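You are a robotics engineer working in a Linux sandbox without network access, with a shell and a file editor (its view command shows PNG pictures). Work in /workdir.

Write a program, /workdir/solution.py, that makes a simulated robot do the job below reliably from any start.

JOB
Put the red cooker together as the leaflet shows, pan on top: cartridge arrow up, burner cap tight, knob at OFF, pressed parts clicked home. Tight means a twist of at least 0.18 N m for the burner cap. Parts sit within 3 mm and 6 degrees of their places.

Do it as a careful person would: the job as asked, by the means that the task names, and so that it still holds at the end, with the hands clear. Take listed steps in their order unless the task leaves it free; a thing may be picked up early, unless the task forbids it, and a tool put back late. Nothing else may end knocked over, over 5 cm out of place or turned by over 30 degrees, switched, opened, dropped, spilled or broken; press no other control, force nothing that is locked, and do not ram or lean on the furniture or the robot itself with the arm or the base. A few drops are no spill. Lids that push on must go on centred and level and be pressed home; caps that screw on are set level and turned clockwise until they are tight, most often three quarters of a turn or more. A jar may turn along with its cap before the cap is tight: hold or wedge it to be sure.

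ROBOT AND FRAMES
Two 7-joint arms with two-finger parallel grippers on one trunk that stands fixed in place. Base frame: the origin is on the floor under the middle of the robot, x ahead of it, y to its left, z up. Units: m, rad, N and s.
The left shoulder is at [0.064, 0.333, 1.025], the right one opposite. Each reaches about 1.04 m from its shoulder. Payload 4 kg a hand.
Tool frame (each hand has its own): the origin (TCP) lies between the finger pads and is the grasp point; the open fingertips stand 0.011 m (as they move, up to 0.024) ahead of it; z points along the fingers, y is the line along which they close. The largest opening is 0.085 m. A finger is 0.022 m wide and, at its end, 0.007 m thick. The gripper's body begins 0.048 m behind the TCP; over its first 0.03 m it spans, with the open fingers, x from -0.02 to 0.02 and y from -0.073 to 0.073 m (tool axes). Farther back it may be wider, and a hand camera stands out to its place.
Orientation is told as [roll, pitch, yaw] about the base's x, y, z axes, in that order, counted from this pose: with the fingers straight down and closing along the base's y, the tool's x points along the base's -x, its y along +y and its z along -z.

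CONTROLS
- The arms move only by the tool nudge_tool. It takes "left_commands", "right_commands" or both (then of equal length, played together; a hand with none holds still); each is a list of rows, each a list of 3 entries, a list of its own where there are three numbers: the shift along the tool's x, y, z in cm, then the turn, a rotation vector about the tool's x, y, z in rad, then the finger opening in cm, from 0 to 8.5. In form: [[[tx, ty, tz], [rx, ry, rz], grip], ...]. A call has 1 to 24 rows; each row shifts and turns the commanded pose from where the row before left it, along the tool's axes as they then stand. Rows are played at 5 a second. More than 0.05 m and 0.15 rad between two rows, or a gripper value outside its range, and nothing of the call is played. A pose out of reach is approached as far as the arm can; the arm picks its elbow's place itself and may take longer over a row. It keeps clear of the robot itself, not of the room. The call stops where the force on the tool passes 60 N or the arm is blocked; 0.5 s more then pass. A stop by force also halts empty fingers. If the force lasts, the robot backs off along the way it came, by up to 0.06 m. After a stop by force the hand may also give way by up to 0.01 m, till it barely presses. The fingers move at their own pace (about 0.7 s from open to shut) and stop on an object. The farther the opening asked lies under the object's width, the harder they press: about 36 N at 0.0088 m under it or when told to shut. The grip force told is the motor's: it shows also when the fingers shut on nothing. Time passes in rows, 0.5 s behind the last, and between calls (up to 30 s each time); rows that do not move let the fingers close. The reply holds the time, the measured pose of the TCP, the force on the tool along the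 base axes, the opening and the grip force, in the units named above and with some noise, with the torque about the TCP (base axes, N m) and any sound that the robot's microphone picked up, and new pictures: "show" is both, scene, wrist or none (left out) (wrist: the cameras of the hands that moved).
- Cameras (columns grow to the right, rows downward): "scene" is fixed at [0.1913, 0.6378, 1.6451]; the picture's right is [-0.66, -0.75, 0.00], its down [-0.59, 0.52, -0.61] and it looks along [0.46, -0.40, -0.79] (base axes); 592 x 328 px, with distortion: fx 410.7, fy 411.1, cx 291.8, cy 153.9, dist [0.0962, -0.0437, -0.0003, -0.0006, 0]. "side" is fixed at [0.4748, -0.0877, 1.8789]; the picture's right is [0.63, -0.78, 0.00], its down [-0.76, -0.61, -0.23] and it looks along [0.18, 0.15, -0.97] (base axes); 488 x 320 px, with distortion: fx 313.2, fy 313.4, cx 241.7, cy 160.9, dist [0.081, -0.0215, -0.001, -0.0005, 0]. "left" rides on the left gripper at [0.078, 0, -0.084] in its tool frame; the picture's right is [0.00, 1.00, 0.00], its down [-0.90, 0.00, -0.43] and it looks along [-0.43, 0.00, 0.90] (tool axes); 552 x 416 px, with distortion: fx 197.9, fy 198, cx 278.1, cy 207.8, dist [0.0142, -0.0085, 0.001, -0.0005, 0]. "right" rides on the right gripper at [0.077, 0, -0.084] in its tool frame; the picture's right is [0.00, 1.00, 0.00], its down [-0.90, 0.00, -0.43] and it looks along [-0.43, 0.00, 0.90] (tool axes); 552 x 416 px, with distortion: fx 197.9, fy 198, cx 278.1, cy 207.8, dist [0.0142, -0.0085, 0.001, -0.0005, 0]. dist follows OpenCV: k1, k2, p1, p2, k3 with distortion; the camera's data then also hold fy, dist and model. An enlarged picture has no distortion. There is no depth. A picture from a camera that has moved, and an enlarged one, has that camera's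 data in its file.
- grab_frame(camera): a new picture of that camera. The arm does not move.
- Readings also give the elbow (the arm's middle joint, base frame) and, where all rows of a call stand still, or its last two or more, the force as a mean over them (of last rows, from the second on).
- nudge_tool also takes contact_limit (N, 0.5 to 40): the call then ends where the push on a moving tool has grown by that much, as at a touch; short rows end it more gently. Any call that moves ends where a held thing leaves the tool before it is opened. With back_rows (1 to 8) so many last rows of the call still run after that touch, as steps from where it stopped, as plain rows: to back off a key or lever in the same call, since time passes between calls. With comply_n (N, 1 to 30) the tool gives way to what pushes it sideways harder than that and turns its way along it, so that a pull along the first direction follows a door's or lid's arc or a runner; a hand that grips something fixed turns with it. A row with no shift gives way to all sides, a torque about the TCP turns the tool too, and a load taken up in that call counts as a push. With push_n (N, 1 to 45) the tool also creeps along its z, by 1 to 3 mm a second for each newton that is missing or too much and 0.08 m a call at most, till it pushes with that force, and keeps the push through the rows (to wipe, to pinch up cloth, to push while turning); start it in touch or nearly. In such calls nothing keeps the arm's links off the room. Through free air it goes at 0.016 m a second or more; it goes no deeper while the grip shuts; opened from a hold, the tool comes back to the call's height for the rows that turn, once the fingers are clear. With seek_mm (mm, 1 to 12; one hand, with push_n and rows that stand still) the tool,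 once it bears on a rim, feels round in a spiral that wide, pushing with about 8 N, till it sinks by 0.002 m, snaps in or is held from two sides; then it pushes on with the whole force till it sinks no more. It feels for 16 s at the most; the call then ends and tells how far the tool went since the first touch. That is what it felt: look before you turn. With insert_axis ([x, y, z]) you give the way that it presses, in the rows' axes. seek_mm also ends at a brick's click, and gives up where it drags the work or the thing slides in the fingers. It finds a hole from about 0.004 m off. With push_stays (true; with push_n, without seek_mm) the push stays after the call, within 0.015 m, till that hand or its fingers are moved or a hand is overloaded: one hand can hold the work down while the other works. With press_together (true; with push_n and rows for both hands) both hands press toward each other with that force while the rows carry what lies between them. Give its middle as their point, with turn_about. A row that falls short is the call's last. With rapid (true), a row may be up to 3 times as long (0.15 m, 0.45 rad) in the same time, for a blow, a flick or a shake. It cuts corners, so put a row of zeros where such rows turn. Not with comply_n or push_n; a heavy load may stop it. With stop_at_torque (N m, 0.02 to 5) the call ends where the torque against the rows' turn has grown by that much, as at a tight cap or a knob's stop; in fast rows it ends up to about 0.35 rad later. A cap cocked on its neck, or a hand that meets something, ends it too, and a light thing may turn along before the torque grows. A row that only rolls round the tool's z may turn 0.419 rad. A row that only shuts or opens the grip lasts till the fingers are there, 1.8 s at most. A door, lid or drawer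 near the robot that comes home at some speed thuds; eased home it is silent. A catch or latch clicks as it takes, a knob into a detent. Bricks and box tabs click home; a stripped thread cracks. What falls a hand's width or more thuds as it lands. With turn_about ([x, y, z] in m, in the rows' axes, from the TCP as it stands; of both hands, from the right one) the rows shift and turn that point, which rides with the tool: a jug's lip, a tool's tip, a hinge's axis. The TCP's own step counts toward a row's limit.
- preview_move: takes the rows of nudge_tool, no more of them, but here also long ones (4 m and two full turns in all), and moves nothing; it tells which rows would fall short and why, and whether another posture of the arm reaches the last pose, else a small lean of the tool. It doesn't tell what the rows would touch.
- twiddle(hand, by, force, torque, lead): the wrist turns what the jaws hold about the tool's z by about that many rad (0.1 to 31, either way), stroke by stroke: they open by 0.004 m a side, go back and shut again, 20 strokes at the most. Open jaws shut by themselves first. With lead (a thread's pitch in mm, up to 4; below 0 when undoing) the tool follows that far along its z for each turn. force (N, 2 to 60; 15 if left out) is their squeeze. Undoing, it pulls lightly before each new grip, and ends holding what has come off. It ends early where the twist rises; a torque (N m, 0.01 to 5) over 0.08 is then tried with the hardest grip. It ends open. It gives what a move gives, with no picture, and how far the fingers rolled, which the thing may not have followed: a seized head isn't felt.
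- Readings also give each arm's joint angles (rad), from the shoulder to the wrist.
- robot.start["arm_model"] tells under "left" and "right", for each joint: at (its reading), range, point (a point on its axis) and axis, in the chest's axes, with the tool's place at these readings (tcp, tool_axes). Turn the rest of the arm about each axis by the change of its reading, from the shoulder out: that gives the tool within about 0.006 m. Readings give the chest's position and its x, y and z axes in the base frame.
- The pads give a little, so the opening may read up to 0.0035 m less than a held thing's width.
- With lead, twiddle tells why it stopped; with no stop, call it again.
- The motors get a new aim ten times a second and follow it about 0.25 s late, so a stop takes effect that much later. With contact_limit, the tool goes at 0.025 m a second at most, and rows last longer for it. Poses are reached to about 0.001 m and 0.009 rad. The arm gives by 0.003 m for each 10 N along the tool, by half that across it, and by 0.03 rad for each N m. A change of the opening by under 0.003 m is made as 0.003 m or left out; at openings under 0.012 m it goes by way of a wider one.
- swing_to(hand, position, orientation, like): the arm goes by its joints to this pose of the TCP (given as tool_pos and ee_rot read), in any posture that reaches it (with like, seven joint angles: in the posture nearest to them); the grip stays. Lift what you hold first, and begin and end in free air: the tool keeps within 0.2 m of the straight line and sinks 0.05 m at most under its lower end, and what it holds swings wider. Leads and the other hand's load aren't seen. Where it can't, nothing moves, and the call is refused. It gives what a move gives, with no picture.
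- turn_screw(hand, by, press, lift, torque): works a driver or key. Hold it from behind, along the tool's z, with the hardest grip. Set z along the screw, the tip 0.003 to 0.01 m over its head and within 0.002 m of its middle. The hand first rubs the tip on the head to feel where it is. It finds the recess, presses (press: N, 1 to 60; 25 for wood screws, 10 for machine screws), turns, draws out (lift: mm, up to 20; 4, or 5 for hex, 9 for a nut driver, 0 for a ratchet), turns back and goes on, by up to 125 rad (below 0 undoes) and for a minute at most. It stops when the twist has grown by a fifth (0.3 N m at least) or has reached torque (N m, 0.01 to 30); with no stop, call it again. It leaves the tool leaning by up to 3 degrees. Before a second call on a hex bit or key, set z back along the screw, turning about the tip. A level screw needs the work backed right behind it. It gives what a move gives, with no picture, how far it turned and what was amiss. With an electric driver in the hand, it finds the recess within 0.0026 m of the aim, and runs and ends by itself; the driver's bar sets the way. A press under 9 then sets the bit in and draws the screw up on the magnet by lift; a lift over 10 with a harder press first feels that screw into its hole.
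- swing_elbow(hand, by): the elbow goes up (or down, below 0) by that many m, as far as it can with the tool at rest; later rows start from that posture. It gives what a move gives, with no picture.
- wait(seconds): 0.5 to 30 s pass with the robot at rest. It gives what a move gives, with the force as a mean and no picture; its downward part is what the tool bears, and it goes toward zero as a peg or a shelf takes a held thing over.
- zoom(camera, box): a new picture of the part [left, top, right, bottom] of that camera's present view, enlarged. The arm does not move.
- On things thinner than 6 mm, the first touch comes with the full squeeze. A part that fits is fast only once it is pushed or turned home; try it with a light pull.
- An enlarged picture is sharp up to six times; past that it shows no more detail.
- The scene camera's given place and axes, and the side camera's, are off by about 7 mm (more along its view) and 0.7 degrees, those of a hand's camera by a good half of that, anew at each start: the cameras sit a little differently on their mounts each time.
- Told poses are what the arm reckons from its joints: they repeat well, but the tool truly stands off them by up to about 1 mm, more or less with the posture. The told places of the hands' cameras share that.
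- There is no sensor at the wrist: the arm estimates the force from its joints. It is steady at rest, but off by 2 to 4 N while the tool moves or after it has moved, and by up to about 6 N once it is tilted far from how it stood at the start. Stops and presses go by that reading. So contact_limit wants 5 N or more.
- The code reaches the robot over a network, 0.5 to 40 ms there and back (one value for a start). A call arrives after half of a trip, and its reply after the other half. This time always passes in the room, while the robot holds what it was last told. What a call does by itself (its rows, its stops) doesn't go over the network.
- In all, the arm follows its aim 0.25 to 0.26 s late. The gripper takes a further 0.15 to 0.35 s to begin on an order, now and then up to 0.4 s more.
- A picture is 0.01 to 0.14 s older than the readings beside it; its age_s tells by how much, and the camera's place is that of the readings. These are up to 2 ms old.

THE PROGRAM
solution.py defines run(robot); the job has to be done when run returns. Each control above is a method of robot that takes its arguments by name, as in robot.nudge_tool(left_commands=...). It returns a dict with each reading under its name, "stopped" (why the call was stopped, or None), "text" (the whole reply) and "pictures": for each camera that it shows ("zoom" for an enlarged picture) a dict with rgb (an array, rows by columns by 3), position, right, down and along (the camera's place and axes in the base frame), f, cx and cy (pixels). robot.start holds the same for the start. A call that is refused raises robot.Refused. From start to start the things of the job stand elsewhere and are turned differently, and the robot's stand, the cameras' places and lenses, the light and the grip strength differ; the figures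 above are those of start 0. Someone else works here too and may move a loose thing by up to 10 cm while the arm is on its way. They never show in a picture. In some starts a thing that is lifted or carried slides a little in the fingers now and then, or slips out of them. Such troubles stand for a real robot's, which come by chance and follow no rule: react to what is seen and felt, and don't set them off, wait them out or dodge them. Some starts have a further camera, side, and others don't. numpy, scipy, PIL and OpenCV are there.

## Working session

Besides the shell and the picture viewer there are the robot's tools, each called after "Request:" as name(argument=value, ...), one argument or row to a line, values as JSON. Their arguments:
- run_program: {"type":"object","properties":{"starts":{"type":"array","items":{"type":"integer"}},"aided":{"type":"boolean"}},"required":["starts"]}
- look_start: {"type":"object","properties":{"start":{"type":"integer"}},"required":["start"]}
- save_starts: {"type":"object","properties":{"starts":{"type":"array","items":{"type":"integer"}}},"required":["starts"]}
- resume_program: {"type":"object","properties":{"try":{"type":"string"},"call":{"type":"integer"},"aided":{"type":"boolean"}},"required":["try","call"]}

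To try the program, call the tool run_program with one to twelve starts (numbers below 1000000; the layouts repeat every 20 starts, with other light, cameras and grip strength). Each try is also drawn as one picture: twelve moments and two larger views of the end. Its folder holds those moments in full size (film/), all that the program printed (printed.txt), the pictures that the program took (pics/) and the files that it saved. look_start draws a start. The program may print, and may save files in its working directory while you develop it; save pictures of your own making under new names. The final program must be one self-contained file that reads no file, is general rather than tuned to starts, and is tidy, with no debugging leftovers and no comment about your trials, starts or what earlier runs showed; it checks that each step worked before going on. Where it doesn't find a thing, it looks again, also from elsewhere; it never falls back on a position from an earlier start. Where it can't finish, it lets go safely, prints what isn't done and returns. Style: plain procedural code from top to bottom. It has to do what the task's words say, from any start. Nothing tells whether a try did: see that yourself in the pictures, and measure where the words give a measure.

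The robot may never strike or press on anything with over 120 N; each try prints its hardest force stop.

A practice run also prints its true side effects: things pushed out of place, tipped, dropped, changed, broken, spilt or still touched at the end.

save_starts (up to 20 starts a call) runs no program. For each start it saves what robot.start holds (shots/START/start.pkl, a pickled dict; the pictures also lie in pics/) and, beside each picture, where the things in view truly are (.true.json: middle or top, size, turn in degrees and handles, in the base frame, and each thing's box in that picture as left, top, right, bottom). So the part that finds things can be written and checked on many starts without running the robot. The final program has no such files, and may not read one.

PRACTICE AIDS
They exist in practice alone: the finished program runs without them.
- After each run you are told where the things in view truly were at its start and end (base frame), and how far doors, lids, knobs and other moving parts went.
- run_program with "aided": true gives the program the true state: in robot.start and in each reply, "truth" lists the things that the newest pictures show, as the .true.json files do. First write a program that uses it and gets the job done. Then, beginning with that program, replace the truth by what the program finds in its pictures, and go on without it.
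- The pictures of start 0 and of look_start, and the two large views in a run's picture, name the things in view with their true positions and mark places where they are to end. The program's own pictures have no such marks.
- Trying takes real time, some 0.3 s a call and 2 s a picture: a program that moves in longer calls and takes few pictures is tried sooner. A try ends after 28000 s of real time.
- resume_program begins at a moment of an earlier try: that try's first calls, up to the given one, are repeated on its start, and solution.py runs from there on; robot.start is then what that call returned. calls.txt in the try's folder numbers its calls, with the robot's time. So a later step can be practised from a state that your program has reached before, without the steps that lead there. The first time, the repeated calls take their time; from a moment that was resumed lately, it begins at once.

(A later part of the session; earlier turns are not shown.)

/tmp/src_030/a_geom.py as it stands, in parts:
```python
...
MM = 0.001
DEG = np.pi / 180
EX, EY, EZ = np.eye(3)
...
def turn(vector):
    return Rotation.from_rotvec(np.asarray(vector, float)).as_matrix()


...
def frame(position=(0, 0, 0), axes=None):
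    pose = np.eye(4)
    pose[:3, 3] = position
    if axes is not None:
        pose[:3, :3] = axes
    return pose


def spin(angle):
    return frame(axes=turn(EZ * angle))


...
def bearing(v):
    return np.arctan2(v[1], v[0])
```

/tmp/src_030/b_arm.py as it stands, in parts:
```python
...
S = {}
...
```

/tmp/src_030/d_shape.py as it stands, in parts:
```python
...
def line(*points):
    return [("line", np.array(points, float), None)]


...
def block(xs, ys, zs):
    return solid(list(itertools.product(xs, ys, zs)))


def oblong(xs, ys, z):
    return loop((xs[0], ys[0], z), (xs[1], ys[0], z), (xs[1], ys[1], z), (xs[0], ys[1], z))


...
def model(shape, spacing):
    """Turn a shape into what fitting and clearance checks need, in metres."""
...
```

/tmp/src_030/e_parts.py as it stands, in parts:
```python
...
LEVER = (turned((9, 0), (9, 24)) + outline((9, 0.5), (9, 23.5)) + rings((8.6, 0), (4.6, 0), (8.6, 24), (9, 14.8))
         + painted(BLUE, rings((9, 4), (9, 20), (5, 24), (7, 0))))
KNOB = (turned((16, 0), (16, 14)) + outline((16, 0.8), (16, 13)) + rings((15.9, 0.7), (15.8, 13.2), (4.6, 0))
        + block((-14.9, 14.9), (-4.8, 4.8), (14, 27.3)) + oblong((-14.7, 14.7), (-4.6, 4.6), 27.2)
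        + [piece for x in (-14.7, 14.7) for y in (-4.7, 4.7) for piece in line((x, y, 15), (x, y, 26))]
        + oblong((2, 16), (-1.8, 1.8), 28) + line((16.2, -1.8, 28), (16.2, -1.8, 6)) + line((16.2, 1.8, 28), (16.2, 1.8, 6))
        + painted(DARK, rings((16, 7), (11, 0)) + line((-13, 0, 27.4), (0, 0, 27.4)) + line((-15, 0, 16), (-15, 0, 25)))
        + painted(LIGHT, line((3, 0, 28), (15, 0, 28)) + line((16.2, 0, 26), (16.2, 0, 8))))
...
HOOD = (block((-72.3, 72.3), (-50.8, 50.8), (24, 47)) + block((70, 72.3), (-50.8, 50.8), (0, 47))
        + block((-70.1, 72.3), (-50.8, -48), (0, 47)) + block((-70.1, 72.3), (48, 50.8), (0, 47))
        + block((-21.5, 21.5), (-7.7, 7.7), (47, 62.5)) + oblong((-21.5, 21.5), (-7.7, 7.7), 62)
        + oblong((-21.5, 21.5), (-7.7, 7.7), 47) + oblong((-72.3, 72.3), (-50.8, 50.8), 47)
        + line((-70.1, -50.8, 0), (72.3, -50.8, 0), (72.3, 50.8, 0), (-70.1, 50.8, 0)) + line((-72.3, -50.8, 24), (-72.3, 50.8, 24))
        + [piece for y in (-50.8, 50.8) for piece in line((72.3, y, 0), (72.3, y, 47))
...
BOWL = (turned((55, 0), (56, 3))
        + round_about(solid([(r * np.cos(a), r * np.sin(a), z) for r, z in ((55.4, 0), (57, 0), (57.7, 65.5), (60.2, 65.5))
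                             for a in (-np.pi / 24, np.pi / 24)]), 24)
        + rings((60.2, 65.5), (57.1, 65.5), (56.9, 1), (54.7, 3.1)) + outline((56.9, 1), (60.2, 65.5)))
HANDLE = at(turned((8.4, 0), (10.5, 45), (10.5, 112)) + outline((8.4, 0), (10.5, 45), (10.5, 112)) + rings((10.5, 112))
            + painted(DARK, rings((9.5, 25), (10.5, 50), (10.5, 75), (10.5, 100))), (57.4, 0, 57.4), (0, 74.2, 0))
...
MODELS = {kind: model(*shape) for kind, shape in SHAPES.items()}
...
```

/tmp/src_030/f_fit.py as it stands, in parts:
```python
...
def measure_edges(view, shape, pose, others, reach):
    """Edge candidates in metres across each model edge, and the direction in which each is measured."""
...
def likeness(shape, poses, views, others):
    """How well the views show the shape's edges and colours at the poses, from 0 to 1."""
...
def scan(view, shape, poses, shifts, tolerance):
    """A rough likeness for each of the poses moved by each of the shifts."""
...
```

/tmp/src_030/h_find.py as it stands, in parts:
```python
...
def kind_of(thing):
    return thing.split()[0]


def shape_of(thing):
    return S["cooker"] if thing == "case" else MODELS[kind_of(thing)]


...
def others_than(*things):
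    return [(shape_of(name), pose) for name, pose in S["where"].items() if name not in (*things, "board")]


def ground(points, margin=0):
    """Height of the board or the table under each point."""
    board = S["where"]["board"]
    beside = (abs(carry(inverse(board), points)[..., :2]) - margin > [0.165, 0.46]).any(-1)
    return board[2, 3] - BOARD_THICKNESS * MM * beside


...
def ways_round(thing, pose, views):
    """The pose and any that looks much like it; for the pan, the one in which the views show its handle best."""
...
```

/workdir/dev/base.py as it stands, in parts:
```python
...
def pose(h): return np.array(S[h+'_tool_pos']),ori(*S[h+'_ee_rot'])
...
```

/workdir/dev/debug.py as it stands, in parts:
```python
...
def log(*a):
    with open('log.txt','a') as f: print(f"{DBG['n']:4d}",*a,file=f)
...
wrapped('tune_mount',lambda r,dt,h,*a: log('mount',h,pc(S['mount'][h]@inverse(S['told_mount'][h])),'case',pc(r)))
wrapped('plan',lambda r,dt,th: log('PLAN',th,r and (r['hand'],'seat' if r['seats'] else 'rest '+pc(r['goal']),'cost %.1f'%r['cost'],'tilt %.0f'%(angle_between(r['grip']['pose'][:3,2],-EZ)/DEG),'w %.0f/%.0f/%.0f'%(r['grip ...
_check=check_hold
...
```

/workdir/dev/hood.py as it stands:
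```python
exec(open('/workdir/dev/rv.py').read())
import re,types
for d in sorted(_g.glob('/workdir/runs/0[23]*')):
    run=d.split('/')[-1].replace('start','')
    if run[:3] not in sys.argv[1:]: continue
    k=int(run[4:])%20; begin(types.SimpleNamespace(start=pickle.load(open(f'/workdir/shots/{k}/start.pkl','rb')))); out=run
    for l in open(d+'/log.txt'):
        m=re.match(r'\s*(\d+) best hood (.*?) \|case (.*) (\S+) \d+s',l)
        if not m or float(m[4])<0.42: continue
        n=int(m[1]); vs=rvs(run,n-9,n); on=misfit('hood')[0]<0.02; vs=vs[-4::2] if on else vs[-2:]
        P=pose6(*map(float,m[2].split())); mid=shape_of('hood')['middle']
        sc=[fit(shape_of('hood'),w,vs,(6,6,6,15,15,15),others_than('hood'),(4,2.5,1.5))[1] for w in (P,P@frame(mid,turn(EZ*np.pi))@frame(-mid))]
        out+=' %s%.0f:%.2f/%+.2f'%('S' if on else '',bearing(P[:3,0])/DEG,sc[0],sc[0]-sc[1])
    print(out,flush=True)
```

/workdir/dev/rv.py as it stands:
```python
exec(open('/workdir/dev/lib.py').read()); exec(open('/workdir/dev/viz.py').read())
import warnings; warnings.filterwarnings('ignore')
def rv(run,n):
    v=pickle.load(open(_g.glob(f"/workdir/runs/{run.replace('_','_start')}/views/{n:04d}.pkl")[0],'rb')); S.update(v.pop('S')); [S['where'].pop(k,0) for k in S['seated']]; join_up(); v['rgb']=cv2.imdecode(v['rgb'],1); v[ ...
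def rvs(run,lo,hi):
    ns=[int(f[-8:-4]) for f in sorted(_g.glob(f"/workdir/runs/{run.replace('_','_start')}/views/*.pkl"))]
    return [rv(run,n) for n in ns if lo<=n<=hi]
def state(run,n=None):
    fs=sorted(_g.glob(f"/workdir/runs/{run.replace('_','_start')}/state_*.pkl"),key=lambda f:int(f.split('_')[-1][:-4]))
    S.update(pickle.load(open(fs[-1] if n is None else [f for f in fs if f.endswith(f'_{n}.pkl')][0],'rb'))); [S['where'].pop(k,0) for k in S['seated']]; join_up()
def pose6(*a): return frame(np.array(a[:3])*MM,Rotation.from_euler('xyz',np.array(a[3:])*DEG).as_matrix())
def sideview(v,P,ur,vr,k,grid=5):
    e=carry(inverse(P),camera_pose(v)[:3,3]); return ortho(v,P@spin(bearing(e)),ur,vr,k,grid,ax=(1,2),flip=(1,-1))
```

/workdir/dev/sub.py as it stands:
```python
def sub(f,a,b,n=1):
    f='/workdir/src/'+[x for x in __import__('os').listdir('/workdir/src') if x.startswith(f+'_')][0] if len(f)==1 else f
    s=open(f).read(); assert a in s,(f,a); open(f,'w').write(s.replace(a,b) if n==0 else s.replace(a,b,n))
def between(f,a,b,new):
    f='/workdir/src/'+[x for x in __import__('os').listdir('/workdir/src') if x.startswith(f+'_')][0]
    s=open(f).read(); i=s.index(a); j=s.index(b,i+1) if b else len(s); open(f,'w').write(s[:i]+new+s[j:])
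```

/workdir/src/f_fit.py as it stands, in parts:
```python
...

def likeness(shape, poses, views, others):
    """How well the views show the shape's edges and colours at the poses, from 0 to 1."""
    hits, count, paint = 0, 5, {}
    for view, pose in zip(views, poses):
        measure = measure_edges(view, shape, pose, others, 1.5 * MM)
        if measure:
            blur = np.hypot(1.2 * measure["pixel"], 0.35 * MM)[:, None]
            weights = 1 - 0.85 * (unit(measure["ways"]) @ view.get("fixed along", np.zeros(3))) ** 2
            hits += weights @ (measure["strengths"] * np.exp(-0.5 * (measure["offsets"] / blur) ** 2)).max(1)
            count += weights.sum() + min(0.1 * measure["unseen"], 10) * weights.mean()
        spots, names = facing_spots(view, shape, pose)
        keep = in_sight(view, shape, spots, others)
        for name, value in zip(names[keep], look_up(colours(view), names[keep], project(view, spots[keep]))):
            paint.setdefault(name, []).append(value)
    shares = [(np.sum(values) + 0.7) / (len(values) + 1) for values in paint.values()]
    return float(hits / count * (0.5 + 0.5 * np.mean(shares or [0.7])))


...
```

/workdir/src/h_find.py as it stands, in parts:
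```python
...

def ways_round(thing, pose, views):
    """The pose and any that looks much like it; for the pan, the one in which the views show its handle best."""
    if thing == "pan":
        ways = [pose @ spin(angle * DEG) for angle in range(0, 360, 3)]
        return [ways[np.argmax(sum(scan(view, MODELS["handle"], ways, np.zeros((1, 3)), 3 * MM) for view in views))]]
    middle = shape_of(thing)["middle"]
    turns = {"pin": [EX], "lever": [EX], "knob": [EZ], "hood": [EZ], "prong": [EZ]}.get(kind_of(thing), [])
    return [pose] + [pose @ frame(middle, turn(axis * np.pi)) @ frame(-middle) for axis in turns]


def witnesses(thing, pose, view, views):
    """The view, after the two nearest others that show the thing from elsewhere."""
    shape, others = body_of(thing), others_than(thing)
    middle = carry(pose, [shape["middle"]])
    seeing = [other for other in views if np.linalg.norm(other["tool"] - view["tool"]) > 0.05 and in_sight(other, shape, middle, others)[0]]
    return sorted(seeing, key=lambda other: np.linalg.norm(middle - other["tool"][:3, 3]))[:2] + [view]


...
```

```bash
cd /workdir; cat src/d_shape.py | sed -n 1,129p; sed -n 1,101p src/e_parts.py
```

```text
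# ---------------------------------------------------------------- shapes (mm)
# A shape is a list of pieces: convex solids, edge lines, cones whose outline shows, and spots of known colour.

def solid(corners):
    return [("solid", np.array(corners, float), None)]


def line(*points):
    return [("line", np.array(points, float), None)]


def loop(*points):
    return line(*points, points[0])


def circle(radius, z, sides=48):
    angles = np.arange(sides) * 2 * np.pi / sides
    return np.c_[radius * np.cos(angles), radius * np.sin(angles), np.full(sides, z)]


def rings(*profile):
    return [piece for radius, z in profile for piece in loop(*circle(radius, z))]


def outline(*profile):
    return [("cone", np.array([[0, 0, z0], [0, 0, z1]], float), (r0, r1))
            for (r0, z0), (r1, z1) in zip(profile, profile[1:])]


def painted(colour, lines):
    return [("paint", points, colour) for _, points, _ in lines]


def turned(*profile):
    return solid(np.vstack([circle(radius, z, 16) for radius, z in profile]))


def block(xs, ys, zs):
    return solid(list(itertools.product(xs, ys, zs)))


def oblong(xs, ys, z):
    return loop((xs[0], ys[0], z), (xs[1], ys[0], z), (xs[1], ys[1], z), (xs[0], ys[1], z))


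def sheet_metal(points, half):
    return solid([(x, y, z) for x, z in points for y in (-half, half)])


def placed(shape, pose):
    return [(kind, carry(pose, points * MM) / MM, extra) for kind, points, extra in shape]


def at(shape, position=(0, 0, 0), rotation=(0, 0, 0)):
    return placed(shape, frame(np.array(position) * MM, turn(np.array(rotation) * DEG)))


def round_about(shape, count, first=0):
    return [piece for k in range(count) for piece in at(shape, rotation=(0, 0, first + 360 * k / count))]


def surface_points(corners, spacing):
    hull, found = ConvexHull(corners), [corners]
    for a, b, c in corners[hull.simplices]:
        steps = int(max(np.linalg.norm(b - a), np.linalg.norm(c - a), np.linalg.norm(c - b)) / spacing) + 1
        u, v = np.mgrid[0:steps + 1, 0:steps + 1].reshape(2, -1, 1) / steps
        found.append((a + u * (b - a) + v * (c - a))[(u + v <= 1 + 1e-9)[:, 0]])
    found = np.vstack(found)
    return found[np.unique(np.round(found / spacing * 1.5), axis=0, return_index=True)[1]]


def model(shape, spacing):
    """Turn a shape into what fitting and clearance checks need, in metres."""
    solids = [data * MM for kind, data, _ in shape if kind == "solid"]
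    planes = [np.unique(np.round(ConvexHull(corners).equations, 6), axis=0) for corners in solids]
    corners = np.vstack(solids)
    middle = (corners.min(0) + corners.max(0)) / 2
    made = {"planes": np.vstack(planes), "first": np.cumsum([0] + [len(p) for p in planes[:-1]]), "solids": solids,
            "corners": corners, "middle": middle, "radius": np.linalg.norm(corners - middle, axis=1).max(), "cones": [],
            "points": np.zeros((0, 3)), "tangents": np.zeros((0, 3)), "spots": np.zeros((0, 3)), "colours": np.zeros(0, int)}
    for kind, data, extra in shape:
        run = np.r_[0, np.cumsum(np.linalg.norm(np.diff(data, axis=0), axis=1))]
        count = max(int(run[-1] / spacing / (2 if kind == "paint" else 1)), 12 if len(data) > 12 else 2)
        shares = (np.arange(count) + 0.5) / count
        points = np.array([np.interp(shares * run[-1], run, column) for column in data.T]).T * MM
        if kind == "cone":
            made["cones"].append((data * MM, np.array(extra) * MM, shares[:, None]))
        elif kind == "line":
            tangents = unit(np.diff(data, axis=0))[np.searchsorted(run, shares * run[-1]) - 1]
            made.update(points=np.r_[made["points"], points], tangents=np.r_[made["tangents"], tangents])
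        elif kind == "paint":
            made.update(spots=np.r_[made["spots"], points], colours=np.r_[made["colours"], [extra] * count])
    return made


def cloud(shape):
    if "cloud" not in shape:
        remote = [np.linalg.norm(corners, axis=1).min() > shape.get("fine within", 1) for corners in shape["solids"]]
        shape["cloud"] = np.vstack([surface_points(corners, (12 if coarse else 4) * MM) for corners, coarse in zip(shape["solids"], remote)])
    return shape["cloud"]


def finger_tip(width):
    """How far the finger tips stand ahead of the TCP at an opening."""
    return np.sqrt(0.05715 ** 2 - (width / 2 - 0.0062) ** 2) - 0.0333


@functools.lru_cache(maxsize=None)
def hand_model(millimetres, whole):
    """The fingers and palm at an opening; the whole hand has its wrist and camera too."""
    half, tip = millimetres / 2 + 0.2, finger_tip(millimetres * MM) / MM
    knuckle = (63 + half * 0.25, -62 - half * 0.65)
    finger = (solid([(x * side, y, tip - back) for x, back in ((8.5, 0), (11, 2.5), (11, 37.5))
                     for side in (-1, 1) for y in (half, half + 6.5)])
              + block((-7.5, 7.5), (half + 6.5, half + 13.5), (tip - 43, tip - 6))
              + solid([(x, y, z) for x in (-14, 14) for y, z in
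                       ((half + 2, tip - 43), (half + 14, tip - 38), (half + 31, tip - 43), (half + 33, tip - 52), knuckle, (50, -85), (30, -75))])
              + solid([(x, y, z) for x in (-19, 19) for y, z in
                       ((half + 1, tip - 56), (half + 8, tip - 60), (20, -72), (6, -60))]))
    palm = block((-20, 20), (-38, 38), (-100, -60)) + block((-15, 15), (-22, 22), (-60, -48))
    body = (turned((39, -98), (39, -240), (50, -360)) + block((-56, -30), (-19, 19), (-121, -79))
            + block((35, 84), (-46, 46), (-163, -139))
            + solid([(x, y, z) for x, z in ((63, -93), (90, -80), (101, -103), (74, -116)) for y in (-22, 22)]))
    marks = [piece for y in (1, -1) for piece in
             line(*[(11, y * (half + out), tip - back) for out, back in ((1.5, 4), (1.5, 37.45), (6.5, 37.45), (6.5, 4))])
             + line((8, y * half, tip), (-8, y * half, tip)) + line((-11, y * half, tip - 4), (-11, y * half, tip - 35))]
    return {**model(round_about(finger, 2) + palm + (body if whole else marks), 1.5), "fine within": 0.06}


# ---------------------------------------------------------------- the cooker's parts (mm)
# A part's z runs along its axis, from its foot. The case and the board have x to their back and y to their left.

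WOOD, GREEN, RED, ORANGE, GOLD, BLUE, DARK, LIGHT = range(8)
BURNER, SOCKET, LOCK_PEG, KNOB_PEG, BAY_AXIS = (0, 55), (-36.5, 55), (-79.6, -65.7), (-77.1, -117.2), -95
DECK, WELL_FLOOR, BOARD_THICKNESS = 60.8, 39.4, 12
RACK = [(-5.5 + 45 * k, 205) for k in range(4)]

PEG = turned((3.9, DECK), (3.9, 71), (2.5, 74.6)) + outline((3.9, DECK), (3.9, 71)) + rings((2.5, 74.6))
CASE = (block((-102, 102), (-42, 150), (7, WELL_FLOOR)) + block((-60, 60), (-100, 100), (0, 7))
        + block((-102, -86), (-42, 150), (7, DECK)) + block((86, 102), (-42, 150), (7, DECK))
        + block((-86, 86), (141, 150), (7, DECK)) + block((-86, 86), (-42, -31), (7, DECK))
        + block((-102, -56.5), (-150, -42), (7, DECK)) + block((92.5, 102), (-150, -42), (7, DECK))
        + block((-56.5, 92.5), (-150, -148), (7, 46)) + block((-56.5, 92.5), (-148, -142), (7, 38))
        + block((-56.5, 92.5), (-48, -42), (7, 38)) + block((-56.5, 92.5), (-150, -42), (7, 11))
        + loop(*[(x, y, DECK) for x, y in ((92.5, -150), (101.7, -150), (101.7, 150), (-101.7, 150),
                                           (-101.7, -150), (-56.5, -150), (-56.5, -42), (92.5, -42))])
        + oblong((-86, 86), (-31, 141), DECK) + oblong((-86, 86), (-31, 141), WELL_FLOOR)
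        + oblong((-101.7, 101.7), (-150, 150), 7)
        + [piece for x in (-101.7, 101.7) for y in (-150, 150) for piece in line((x, y, 7), (x, y, DECK))]
        + at(turned((22, WELL_FLOOR), (22, 45)) + turned((9, 45), (9, 67), (7, 71)) + turned((4, 71), (4, 81), (3, 83))
             + outline((9, 45), (9, 67)) + outline((4, 71), (4, 81))
             + rings((22, WELL_FLOOR), (22, 45.3), (7, 71), (3, 83)), (*BURNER, 0))
        + at(turned((9.2, WELL_FLOOR), (9.2, 48.5)) + outline((9.2, WELL_FLOOR), (9.2, 48))
             + rings((8.7, 49), (7.5, 49)), (*SOCKET, 0))
        + at(PEG, (*LOCK_PEG, 0)) + at(PEG, (*KNOB_PEG, 0))
        + painted(RED, line((97, -145, DECK), (97, 146, DECK), (-97, 146, DECK), (-97, -145, DECK))
                  + line((-65, -145, DECK), (-65, -37, DECK), (90, -37, DECK)))
        + painted(LIGHT, oblong((-65, 65), (-10, 120), WELL_FLOOR)))

BOARD = (block((-165, 165), (-460, 460), (-BOARD_THICKNESS, 0)) + oblong((-165, 165), (-460, 460), 0)
         + painted(WOOD, oblong((-155, 155), (-450, 450), 0)) + painted(GREEN, oblong((-180, 180), (-475, 475), -BOARD_THICKNESS)))
FIXTURES = ([piece for x, y in RACK for piece in block((x - 5.5, x + 5.5), (y - 30, y + 9), (0, 10))]
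            + at(turned((10.5, 0), (10.5, 14)), (-61, 210, 0))
            + [piece for y in (-279, -214) for piece in block((-124, -48), (y - 6, y + 6), (0, 36))])
LEAFLET_SIDE = solid([(x, y, z) for x, z in ((228, 0), (228, 45), (300, 250), (310, 0)) for y in (-300, 300)])

PIN = (turned((4.8, 0), (6, 2), (6, 32), (4.1, 35)) + turned((1.2, 35), (1.2, 40))
       + outline((4.8, 0), (6, 2), (6, 32), (4.1, 35)) + outline((1.2, 35), (1.2, 40)) + rings((4.8, 0), (4.1, 35), (1.2, 40))
       + painted(LIGHT, rings((6, 6), (6, 17), (6, 28), (3, 35))))
DRUM = (turned((26, 0), (26, 26)) + outline((26, 0), (26, 25)) + rings((26, 0), (25.6, 26), (9.7, 26), (9.7, 0))
        + painted(LIGHT, rings((18, 26), (18, 0))))
CAP = (turned((26.7, 0), (27.8, 1), (27.8, 14.5), (3, 16.5)) + outline((27.7, 1), (27.7, 14)) + rings((27.7, 1), (27.7, 12.5), (27.3, 14.8))
       + painted(GOLD, rings((21, 15.5), (10, 16.5), (18, 0))))
LEVER = (turned((9, 0), (9, 24)) + outline((9, 0.5), (9, 23.5)) + rings((8.6, 0), (4.6, 0), (8.6, 24), (9, 14.8))
         + painted(BLUE, rings((9, 4), (9, 20), (5, 24), (7, 0))))
KNOB = (turned((16, 0), (16, 14)) + outline((16, 0.8), (16, 13)) + rings((15.9, 0.7), (15.8, 13.2), (4.6, 0))
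        + block((-14.9, 14.9), (-4.8, 4.8), (14, 27.3)) + oblong((-14.7, 14.7), (-4.6, 4.6), 27.2)
        + [piece for x in (-14.7, 14.7) for y in (-4.7, 4.7) for piece in line((x, y, 15), (x, y, 26))]
        + oblong((2, 16), (-1.8, 1.8), 28) + line((16.2, -1.8, 28), (16.2, -1.8, 6)) + line((16.2, 1.8, 28), (16.2, 1.8, 6))
        + painted(DARK, rings((16, 7), (11, 0)) + line((-13, 0, 27.4), (0, 0, 27.4)) + line((-15, 0, 16), (-15, 0, 25)))
        + painted(LIGHT, line((3, 0, 28), (15, 0, 28)) + line((16.2, 0, 26), (16.2, 0, 8))))

FLANGE = [(93, -86, 15), (93, 86, 15), (91, 91, 15), (86, 93, 15)]
SLOT = (block((60, 97), (-5.5, 5.5), (0, 12)) + oblong((63, 94), (-2.5, 2.5), 12) + oblong((60, 97), (-5.5, 5.5), 12))
PLATE = (round_about(block((80, 93), (-90, 90), (13, 15)) + block((79, 83), (-80, 80), (0, 14)) + line(*FLANGE), 4)
         + round_about(solid([(r * np.cos(a), r * np.sin(a), z) for r in (48, 80) for a in (-0.2, 0.2) for z in (0, 2.5)]), 16)
         + round_about(block((36, 83), (36, 83), (0, 2.5)) + block((70, 83), (-40, 40), (0, 2.5)), 4)
         + round_about(SLOT, 4, 45) + rings((47.2, 2.5)) + painted(DARK, oblong((-87, 87), (-87, 87), 15) + rings((56, 2.5))))

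PRONG_SIDE = [(-4, 0), (-4, 15), (-10, 15), (-10, 0), (-16, 0), (-16, 26), (-33, 39), (-33, 45), (24, 45), (27, 50), (33, 50),
              (30, 15), (26, 15), (26, 0)]
PRONG = (sheet_metal([(-16, 15), (30, 15), (32.5, 45), (-16, 45)], 2) + sheet_metal([(-16, 26), (-16, 45), (-33, 45), (-33, 39)], 2)
         + sheet_metal([(24, 45), (27, 50), (33, 50), (32.5, 45)], 2)
         + block((-16, -10), (-2, 2), (0, 15)) + block((-4, 26), (-2, 2), (0, 15))
         + [piece for y in (-2, 2) for piece in loop(*[(x, y, z) for x, z in PRONG_SIDE])]
         + [piece for x, z in PRONG_SIDE for piece in line((x, -1.5, z), (x, 1.5, z)) * 2]
         + painted(LIGHT, line((-32, 0, 45), (22, 0, 45))))

ARROW = [(0, -3.3, 5), (0, -3.3, 77.5), (-1.3, -9.5, 77.5), (0, 0, 98.3), (-1.3, 9.5, 77.5), (0, 3.3, 77.5), (0, 3.3, 5)]
CARTRIDGE = (turned((32.5, 0), (32.5, 104), (14, 121)) + turned((14, 121), (16.3, 126)) + turned((2, 126), (2, 135))
             + outline((32.5, 0), (32.5, 103.7)) + outline((2, 127), (2, 135))
             + rings((32.5, 0), (32.5, 4.3), (32.5, 98.4), (16.3, 125.4))
             + painted(ORANGE, rings((32.5, 9), (32.5, 94)))
             + at(line(*ARROW) + painted(LIGHT, line((0, 0, 6), (0, 0, 92))), (32.5, 0, 0)))

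HOOD = (block((-72.3, 72.3), (-50.8, 50.8), (24, 47)) + block((70, 72.3), (-50.8, 50.8), (0, 47))
        + block((-70.1, 72.3), (-50.8, -48), (0, 47)) + block((-70.1, 72.3), (48, 50.8), (0, 47))
        + block((-21.5, 21.5), (-7.7, 7.7), (47, 62.5)) + oblong((-21.5, 21.5), (-7.7, 7.7), 62)
        + oblong((-21.5, 21.5), (-7.7, 7.7), 47) + oblong((-72.3, 72.3), (-50.8, 50.8), 47)
        + line((-70.1, -50.8, 0), (72.3, -50.8, 0), (72.3, 50.8, 0), (-70.1, 50.8, 0)) + line((-72.3, -50.8, 24), (-72.3, 50.8, 24))
        + [piece for y in (-50.8, 50.8) for piece in line((72.3, y, 0), (72.3, y, 47))
           + line((-72.3, y, 47), (-72.3, y, 24), (-70.1, y, 24), (-70.1, y, 0))]
        + painted(RED, oblong((-62, 62), (-41, 41), 47) + line((72.3, -40, 8), (72.3, 40, 8)))
        + painted(DARK, line((-18, 0, 62.5), (18, 0, 62.5))))

BOWL = (turned((55, 0), (56, 3))
        + round_about(solid([(r * np.cos(a), r * np.sin(a), z) for r, z in ((55.4, 0), (57, 0), (57.7, 65.5), (60.2, 65.5))
                             for a in (-np.pi / 24, np.pi / 24)]), 24)
        + rings((60.2, 65.5), (57.1, 65.5), (56.9, 1), (54.7, 3.1)) + outline((56.9, 1), (60.2, 65.5)))
HANDLE = at(turned((8.4, 0), (10.5, 45), (10.5, 112)) + outline((8.4, 0), (10.5, 45), (10.5, 112)) + rings((10.5, 112))
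            + painted(DARK, rings((9.5, 25), (10.5, 50), (10.5, 75), (10.5, 100))), (57.4, 0, 57.4), (0, 74.2, 0))

# Each shape, and how far apart (mm) its edges are sampled.
SHAPES = {"case": (CASE, 5), "board": (BOARD, 12), "fixtures": (FIXTURES + LEAFLET_SIDE, 5), "pin": (PIN, 1.5), "drum": (DRUM, 3),
          "cap": (CAP, 3), "plate": (PLATE, 4), "prong": (PRONG, 2), "cartridge": (CARTRIDGE, 4), "hood": (HOOD, 4),
          "lever": (LEVER, 1.5), "knob": (KNOB, 2), "pan": (BOWL + HANDLE, 5), "bowl": (BOWL, 5), "handle": (HANDLE, 3)}
MODELS = {kind: model(*shape) for kind, shape in SHAPES.items()}
MODELS["fixtures"]["fine within"] = 0.33
```

```bash
cd /workdir; python3 - <<'E'
s=open('dev/hood.py').read()
s=s.replace("import re,types","""import re,types
SOL=[p for p in HOOD if p[0]=='solid']
E1=model(SOL+line((-72.3,-48,24),(-72.3,48,24))+line((72.3,-48,0),(72.3,48,0)),2)
def ev(v,P,ln):
    m=measure_edges(v,model(SOL+ln,2),P,others_than('hood'),1.5*MM)
    if not m: return np.nan
    blur=np.hypot(1.2*m['pixel'],0.35*MM)[:,None]
    return (m['strengths']*np.exp(-0.5*(m['offsets']/blur)**2)).max(1).mean()""")
s=s[:s.index("        sc=[")]+"""        F=P@frame(mid,turn(EZ*np.pi))@frame(-mid)
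        sc=[likeness(E1,[w]*2,vs,others_than('hood')) for w in (P,F)]
        out+=' %s%.0f:%.2f/%.2f'%('S' if on else '',bearing(P[:3,0])/DEG,sc[0],sc[1])
    print(out,flush=True)
"""
open('dev/hood2.py','w').write(s)
E
timeout 550 python3 dev/hood2.py 026 027 029 030
```

```text
026_240 -7:0.16/0.07 S-1:0.43/0.26
026_241 180:0.37/0.09 -60:0.52/0.09 S0:0.57/0.21
026_242 180:0.39/0.12 -90:0.64/0.05 S-1:0.54/0.52
026_244 178:0.70/0.14 120:0.62/0.07 S-2:0.41/0.54
026_245 180:0.54/0.10 90:0.65/0.09 S20:0.56/0.00
026_248 -180:0.55/0.08 90:0.50/0.13
026_249 -179:0.51/0.11 120:0.72/0.11 S0:0.57/0.17
026_250 179:0.44/0.16 121:0.66/0.19 S-1:0.40/0.36
027_243 -180:0.58/0.10 -90:0.63/0.05 S0:0.37/0.21
027_246 177:0.00/0.07 90:0.67/0.11 S-1:0.41/0.53
027_247 161:0.68/0.04 S0:0.48/0.61
027_251 174:0.68/0.01 120:0.68/0.04 S2:0.59/0.58
027_252 180:0.56/0.15 -90:0.62/0.09 S-0:0.46/0.26
027_253 180:0.45/0.13 S0:0.48/0.44
027_254 -180:0.44/0.16 90:0.71/0.05 S1:0.56/0.68
027_255 179:0.66/0.20 -90:0.69/0.04 S-1:0.51/0.16
029_256 5:0.61/0.14
029_257 174:0.63/0.06 S-0:0.56/0.44
029_263 -180:0.47/0.10 -90:0.48/0.11 S1:0.51/0.37
029_266 180:0.46/0.12 -90:0.61/0.04 S-0:0.67/0.51
029_267
029_269 -179:0.54/0.09 120:0.68/0.07 S2:0.50/0.18
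029_271 173:0.74/0.05 170:0.56/0.07 S0:0.37/0.61
029_275 179:0.68/0.15 -90:0.66/0.04 S-1:0.45/0.59 S-0:0.61/0.12
030_280 -7:0.28/0.01 S-1:0.44/0.54
030_283 -180:0.67/0.13 -179:0.62/0.03 -90:0.52/0.05 S0:0.52/0.63
030_286 180:0.45/0.11 -90:0.67/0.05 S0:0.63/0.63
030_287 161:0.54/0.04 S0:0.64/0.39
030_289 -179:0.71/0.15 -178:0.48/0.06 120:0.69/0.09 S-179:0.69/0.49 S1:0.38/0.35
030_291 174:0.59/0.04 -90:0.63/0.03 S1:0.70/0.47
030_292 180:0.46/0.15 -90:0.73/0.04 S0:0.67/0.23
030_295 179:0.53/0.20 -90:0.38/0.03 S-1:0.68/0.43
```

```bash
cd /workdir; python3 - <<'E'
import sys; sys.path.insert(0,'dev')
from sub import *
sub('e','''HOOD = (block((-72.3, 72.3), (-50.8, 50.8), (24, 47)) + block((70, 72.3), (-50.8, 50.8), (0, 47))
        + block((-70.1, 72.3), (-50.8, -48), (0, 47)) + block((-70.1, 72.3), (48, 50.8), (0, 47))
        + block((-21.5, 21.5), (-7.7, 7.7), (47, 62.5)) + oblong((-21.5, 21.5), (-7.7, 7.7), 62)
        + oblong((-21.5, 21.5), (-7.7, 7.7), 47) + oblong((-72.3, 72.3), (-50.8, 50.8), 47)
        + line((-70.1, -50.8, 0), (72.3, -50.8, 0), (72.3, 50.8, 0), (-70.1, 50.8, 0)) + line((-72.3, -50.8, 24), (-72.3, 50.8, 24))
        + [piece for y in (-50.8, 50.8) for piece in line((72.3, y, 0), (72.3, y, 47))
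           + line((-72.3, y, 47), (-72.3, y, 24), (-70.1, y, 24), (-70.1, y, 0))]
''','''# The hood's two ends differ only in their lower edges: one is cut out.
HOOD_ENDS = (block((-72.3, 72.3), (-50.8, 50.8), (24, 47)) + block((70, 72.3), (-50.8, 50.8), (0, 47))
             + block((-70.1, 72.3), (-50.8, -48), (0, 47)) + block((-70.1, 72.3), (48, 50.8), (0, 47))
             + line((72.3, -50.8, 0), (72.3, 50.8, 0)) + line((-72.3, -50.8, 24), (-72.3, 50.8, 24)))
HOOD = (HOOD_ENDS + block((-21.5, 21.5), (-7.7, 7.7), (47, 62.5)) + oblong((-21.5, 21.5), (-7.7, 7.7), 62)
        + oblong((-21.5, 21.5), (-7.7, 7.7), 47) + oblong((-72.3, 72.3), (-50.8, 50.8), 47)
        + [piece for y in (-50.8, 50.8) for piece in
           line((-72.3, y, 47), (-72.3, y, 24), (-70.1, y, 24), (-70.1, y, 0), (72.3, y, 0), (72.3, y, 47))]
''')
sub('e','''"hood": (HOOD, 4),
          "lever": (LEVER, 1.5), "knob": (KNOB, 2), "pan": (BOWL + HANDLE, 5), "bowl": (BOWL, 5), "handle": (HANDLE, 3)}''',
'''"hood": (HOOD, 4),
          "hood ends": (HOOD_ENDS, 2), "lever": (LEVER, 1.5), "knob": (KNOB, 2), "pan": (BOWL + HANDLE, 5), "bowl": (BOWL, 5),
          "handle": (HANDLE, 3)}''')
sub('f','''def likeness(shape, poses, views, others):''','''def edge_hits(measure):
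    """How clearly (0 to 1) a picture edge lies on each model edge."""
    blur = np.hypot(1.2 * measure["pixel"], 0.35 * MM)[:, None]
    return (measure["strengths"] * np.exp(-0.5 * (measure["offsets"] / blur) ** 2)).max(1)


def evidence(shape, pose, views, others):
    """Above zero if the views show the shape's edges, below zero if they ought to and do not."""
    measures = [measure_edges(view, shape, pose, others, 1.5 * MM) for view in views]
    return sum((edge_hits(measure) - 0.35).sum() for measure in measures if measure)


def likeness(shape, poses, views, others):''')
sub('f','''            blur = np.hypot(1.2 * measure["pixel"], 0.35 * MM)[:, None]
            weights = 1''','''            weights = 1''')
sub('f','''hits += weights @ (measure["strengths"] * np.exp(-0.5 * (measure["offsets"] / blur) ** 2)).max(1)''','''hits += weights @ edge_hits(measure)''')
between('h','def ways_round','def witnesses','''def ways_round(thing, pose, views):
    """The pose and any that looks much like it. The pan goes by its handle, the hood by its ends unless the case hides them."""
    if thing == "pan":
        ways = [pose @ spin(angle * DEG) for angle in range(0, 360, 3)]
        return [ways[np.argmax(sum(scan(view, MODELS["handle"], ways, np.zeros((1, 3)), 3 * MM) for view in views))]]
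    middle = shape_of(thing)["middle"]
    turns = {"pin": [EX], "lever": [EX], "knob": [EZ], "hood": [EZ], "prong": [EZ]}.get(kind_of(thing), [])
    ways = [pose] + [pose @ frame(middle, turn(axis * np.pi)) @ frame(-middle) for axis in turns]
    if thing == "hood" and pose[2, 3] > ground(pose[:3, 3]) + 0.025:
        return [max(ways, key=lambda way: way[:3, 0] @ S["where"][thing][:3, 0])]
    if thing == "hood":
        return [max(ways, key=lambda way: evidence(MODELS["hood ends"], way, views, others_than(thing)))]
    return ways


''')
s=open('dev/hood2.py').read()
s=s.replace("sc=[likeness(E1,[w]*2,vs,others_than('hood')) for w in (P,F)]","sc=[evidence(MODELS['hood ends'],w,vs,others_than('hood')) for w in (P,F)]\n        if on: continue").replace('%.2f/%.2f','%.0f/%.0f')
open('dev/hood2.py','w').write(s)
E
timeout 550 python3 dev/hood2.py 025 026 027 029 030 | cut -c5- | paste -sd'|'
python3 - <<'E'
import glob,re,numpy as np,collections
D=collections.defaultdict(list)
for f in glob.glob('/workdir/runs/0[23][05679]_*/log.txt'):
    if f.split('/')[3][:3]<'025': continue
    for l in open(f):
        m=re.search(r'home\? (\w+)( \d)? (\w+) \[(.*?)\]',l)
        if m: D[m[1]].append([m[3]=='True']+list(map(float,m[4].split())))
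for k,v in D.items():
    v=np.array(v); t=v[v[:,0]==1]; print(k,len(t),'of',len(v),'side p50/p90/max',np.percentile(t[:,1],[50,90,100]).round(1),'up',np.percentile(t[:,2],[0,50,100]).round(1),'turn',np.percentile(t[:,3],[50,90,100]).round(1),'rejected',[list(x[1:]) for x in v[v[:,0]==0].tolist() if x[1]<5][:5])
E
```

```text
220 -7:12/-17|222 180:18/-16 -90:16/-19|223 -180:31/-19 -90:8/-8|226 180:45/-12 -90:46/-27|227 161:47/-24|229 -179:29/-23 -60:34/-25|232 180:33/-21 -90:50/-15|234 -180:10/-25 90:44/-20|240 -7:-6/-12|241 180:11/-22 -60:30/-23|242 180:13/-19 -90:42/-27|244 178:50/-18 120:42/-25|245 180:32/-21 90:44/-24|248 -180:32/-23 90:20/-18|249 -179:28/-19 120:54/-20|250 179:20/-14 121:46/-13|243 -180:36/-20 -90:36/-10|246 177:4/-2 90:48/-20|247 161:50/-31|251 174:26/-17 120:49/-29|252 180:32/-15 -90:43/-11|253 180:19/-18|254 -180:19/-13 90:43/-20|255 179:46/-10 -90:50/-29|256 5:40/-17|257 174:43/-26|263 -180:22/-21 -90:23/-11|266 180:22/-20 -90:41/-28|267|269 -179:31/-21 120:49/-23|271 173:31/-14 170:35/-26|275 179:47/-14 -90:47/-29|280 -7:1/-16|283 -180:48/-18 -179:41/-29 -90:24/-8|286 180:20/-20 -90:47/-28|287 161:32/-29|289 -179:51/-17 -178:22/-24 120:51/-21|291 174:20/-15 -90:42/-15|292 180:22/-15 -90:54/-14|295 179:31/-9 -90:13/-31
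pin 37 of 38 side p50/p90/max [0.2 0.4 0.5] up [-0.3  0.   0.6] turn [0.2 0.4 0.6] rejected []
drum 38 of 38 side p50/p90/max [0.7 1.  1.4] up [-0.5  0.1  0.5] turn [0.2 0.6 1.4] rejected []
cap 39 of 43 side p50/p90/max [0.4 0.6 0.8] up [0.  0.5 1.4] turn [0.6 0.9 1.1] rejected [[0.3, 0.6, 0.7], [0.4, 0.2, 0.3], [0.7, 0.8, 0.2], [0.7, 4.3, 0.7]]
plate 38 of 38 side p50/p90/max [0.8 1.1 1.6] up [-1.4  0.2  0.9] turn [0.4 0.7 1.1] rejected []
prong 138 of 172 side p50/p90/max [0.6 1.1 2.5] up [-1.9 -0.3  0.8] turn [0.5 0.9 2.4] rejected [[3.6, -1.4, 0.4], [2.9, -1.9, 0.4], [2.8, -1.6, 0.7], [3.6, -13.4, 0.2], [1.3, -13.1, 0.2]]
cartridge 38 of 38 side p50/p90/max [0.7 1.3 1.5] up [-0.6  0.1  1.8] turn [0.2 0.5 2.6] rejected []
hood 37 of 41 side p50/p90/max [0.7 1.2 2.2] up [-0.6 -0.1  2.2] turn [0.3 0.8 1.1] rejected [[0.8, 0.1, 179.7], [2.8, 0.6, 0.7], [2.5, 0.2, 0.6]]
lever 34 of 35 side p50/p90/max [0.9 1.5 2.1] up [-1.1 -0.2  3. ] turn [1.5 2.7 4.5] rejected [[2.6, 2.0, 2.0]]
knob 37 of 39 side p50/p90/max [0.7 0.9 1.5] up [0.  1.1 3.5] turn [0.5 1.5 3. ] rejected [[0.6, 4.1, 0.5], [0.7, 4.4, 0.7]]
pan 32 of 35 side p50/p90/max [1.  1.8 2.1] up [-0.5  0.5  1.6] turn [0.4 1.  1.8] rejected [[3.2, 0.4, 1.4], [2.9, 2.0, 4.2], [2.4, 0.6, 0.3]]
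```

```bash
cd /workdir; grep -H "home? knob\|home? lever" runs/0{25,26,27,29,30}_*/log.txt | python3 -c "
import sys,re
for l in sys.stdin:
    v=list(map(float,re.search(r'\[(.*?)\]',l)[1].split()))
    if abs(v[1])>2: print(l.strip()[5:])"; grep -h "NOTE fastened knob" runs/0{25,26,27,29,30}_*/log.txt | awk '{print $5,$6}' | paste -sd' '; grep -h -o "sound[^|]*\|heard[^|]*" runs/030_*/log.txt | sort | uniq -c
```

```text
025_start220/log.txt: 495   home? knob True [0.9 2.7 0.4]
025_start223/log.txt: 596   home? knob True [0.6 2.6 0.8]
025_start227/log.txt: 824   home? lever True [1.4 3.  1.6]
025_start227/log.txt: 885   home? knob False [0.6 4.1 0.5]
025_start227/log.txt: 906   home? knob False [0.7 4.4 0.7]
025_start227/log.txt: 924   home? knob True [1.5 3.5 0.5]
True 1.6 True 0.5 True 1.7 True -0.1 True 4.0 True 4.5 True 0.7 True 0.4 True 1.0 True 0.7 True -0.4 True 0.1 True -0.3 True -0.1 True 0.3 True 0.7 True -0.0 True 1.3 True 0.0 True 2.2 True 0.3 True -0.2 True 0.1 True 0.8 True -0.2 True 0.8 True 0.6 True 0.4 True -0.0 True 1.8 True 0.9 True 0.2 True -0.4 True 0.5 True 0.0 True 0.4 True 0.3 True 0.5
      4 heard: snap stopped in row 10 : TOUCH
      3 heard: snap stopped in row 11 : TOUCH
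      1 heard: snap stopped in row 12 : TOUCH
      4 heard: snap stopped in row 6 : TOUCH
      9 heard: snap stopped in row 7 : TOUCH
      1 heard: snap stopped in row 8 : TOUCH
      2 heard: snap stopped in row 9 : TOUCH
```

```bash
cd /workdir; for f in runs/0{1,2,3}*/log.txt; do case $f in *029_*|*028_*) continue;; esac; grep -H -B3 "LOST" $f | grep -v "^--" | grep "LOST\|left the\|took\|thud" | cut -c6-140; done | head -40; grep -H "left the tool" runs/029*/log.txt | cut -c6-140
```

```text
025_start234/log.txt- 119     nudge_tool {} F [2.2 1.6 1. ] w 40.4 | heard: thud stopped in row 11 : the held thing left the tool; the 
025_start234/log.txt: 120   LOST drum
027_start246/log.txt- 367     nudge_tool {} F [ 0.1  0.9 -1.8] w 53.2 | stopped in row 13 : the held thing left the tool; the commanded
027_start246/log.txt: 369   LOST cartridge
030_start292/log.txt- 116   took drum True w 52.1 t=230
030_start292/log.txt- 117     nudge_tool {'contact_limit': 14} F [-0.6  0.5 -0.8] w 40.3 | stopped in row 6 : the held thing left the t
030_start292/log.txt: 118   LOST drum
029_start266/log.txt: 103     nudge_tool {} F [ 0.3  1.7 -0.7] w 0.0 | stopped in row 13 : the held thing left the tool; the commanded 
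029_start269/log.txt: 541     nudge_tool {} F [-1.1 -0.8 -0.5] w 53.1 | stopped in row 4 : the held thing left the tool; the commanded 
029_start269/log.txt: 594     nudge_tool {} F [-0.5 -0.6 -0.4] w 53.1 | stopped in row 5 : the held thing left the tool; the commanded 
```

```bash
cd /workdir; grep -H "DROP drum\|best drum" runs/029_*/log.txt | cut -c10-150 | awk '{print}' | grep -v "0\.[5-9][0-9] " | head -20
```

```text
start263/log.txt: 125   TEST DROP drum 581.8 395.2 875.2 0.2 0.2 -163.5
start263/log.txt: 134 best drum 597.4 395.8 779.4 38.2 -77.3 123.6 |case -87.5 321.2 27.4 38.2 -77.3 123.5 0.11 1s pic 13
start263/log.txt: 134 best drum 598.1 394.2 786.1 60.3 -72.3 107.0 |case -86.8 319.5 34.1 60.3 -72.3 106.9 0.10 1s pic 14
start271/log.txt:  99   TEST DROP drum 658.8 220.2 873.2 4.3 -3.1 86.6
start271/log.txt: 108 best drum 693.0 212.2 843.6 -99.4 -80.3 100.0 |case 12.3 137.8 91.2 -99.3 -80.3 99.3 0.16 1s pic 9
start271/log.txt: 108 best drum 629.5 214.3 813.9 54.4 11.4 -7.1 |case -51.2 140.6 61.5 54.4 11.4 -7.8 0.25 1s pic 10
start271/log.txt: 116 best drum 765.0 105.2 816.1 -26.6 -85.8 27.1 |case 83.0 30.0 63.6 -26.6 -85.8 26.5 0.25 1s pic 11
start271/log.txt: 116 best drum 764.9 105.2 816.1 -28.4 -85.7 29.0 |case 83.0 30.0 63.7 -28.5 -85.7 28.4 0.25 2s pic 12
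start271/log.txt: 120 best drum 655.5 132.1 819.6 -35.3 -84.6 -179.3 |case -26.2 58.1 67.2 -35.2 -84.6 -180.0 0.27 0s pic 13
start271/log.txt: 120 best drum 655.6 132.0 819.1 -51.7 -82.9 -162.6 |case -26.1 58.0 66.7 -51.7 -82.9 -163.3 0.25 1s pic 14
start271/log.txt: 124 best drum 571.3 253.9 762.8 -25.1 6.9 14.2 |case -109.0 180.9 10.4 -25.1 6.9 13.6 0.23 1s pic 15
start271/log.txt: 124 best drum 572.5 266.9 787.0 150.3 -11.9 -29.7 |case -107.6 193.9 34.6 150.3 -11.9 -30.3 0.24 1s pic 16
start271/log.txt: 155 best drum 574.0 272.4 776.8 89.7 -86.4 -10.3 |case -106.0 199.4 24.4 89.6 -86.4 -10.9 0.36 0s pic 17
start271/log.txt: 155 best drum 574.0 272.4 776.8 90.0 -80.6 -10.6 |case -106.0 199.4 24.4 90.0 -80.6 -11.2 0.37 1s pic 18
start271/log.txt: 159 best drum 764.0 279.0 792.4 -129.4 -82.7 127.7 |case 84.0 203.8 40.0 -129.3 -82.7 127.0 0.13 0s pic 19
start271/log.txt: 159 best drum 740.2 283.9 781.3 49.6 -65.2 -51.8 |case 60.3 208.9 28.9 49.6 -65.2 -52.5 0.13 1s pic 20
start271/log.txt: 164 best drum 464.1 -332.5 772.5 103.5 -82.0 -13.9 |case -223.0 -404.2 20.1 103.5 -82.0 -14.5 0.26 1s pic 21
start271/log.txt: 164 best drum 486.4 -308.5 759.3 53.0 -58.3 -57.3 |case -200.4 -380.5 7.0 53.0 -58.3 -58.0 0.36 1s pic 22
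start271/log.txt: 168 best drum 774.8 -18.8 800.0 -19.8 -87.1 20.4 |case 91.4 -94.1 47.5 -19.8 -87.1 19.8 0.35 0s pic 23
start271/log.txt: 168 best drum 776.7 -50.8 788.2 112.1 -71.8 -101.1 |case 92.9 -126.2 35.8 112.1 -71.8 -101.8 0.30 1s pic 24
```

```bash
cd /workdir; python3 - <<'E'
import cv2,numpy as np,glob
a=cv2.imread(glob.glob('runs/029_start271/dbg/017_*')[0])
b=cv2.imread(sorted(glob.glob('runs/030_start280/dbg/*drum*'))[0])
cv2.imwrite('v/a.jpg',np.vstack([a,b]))
E
```

```text
(no output)
```

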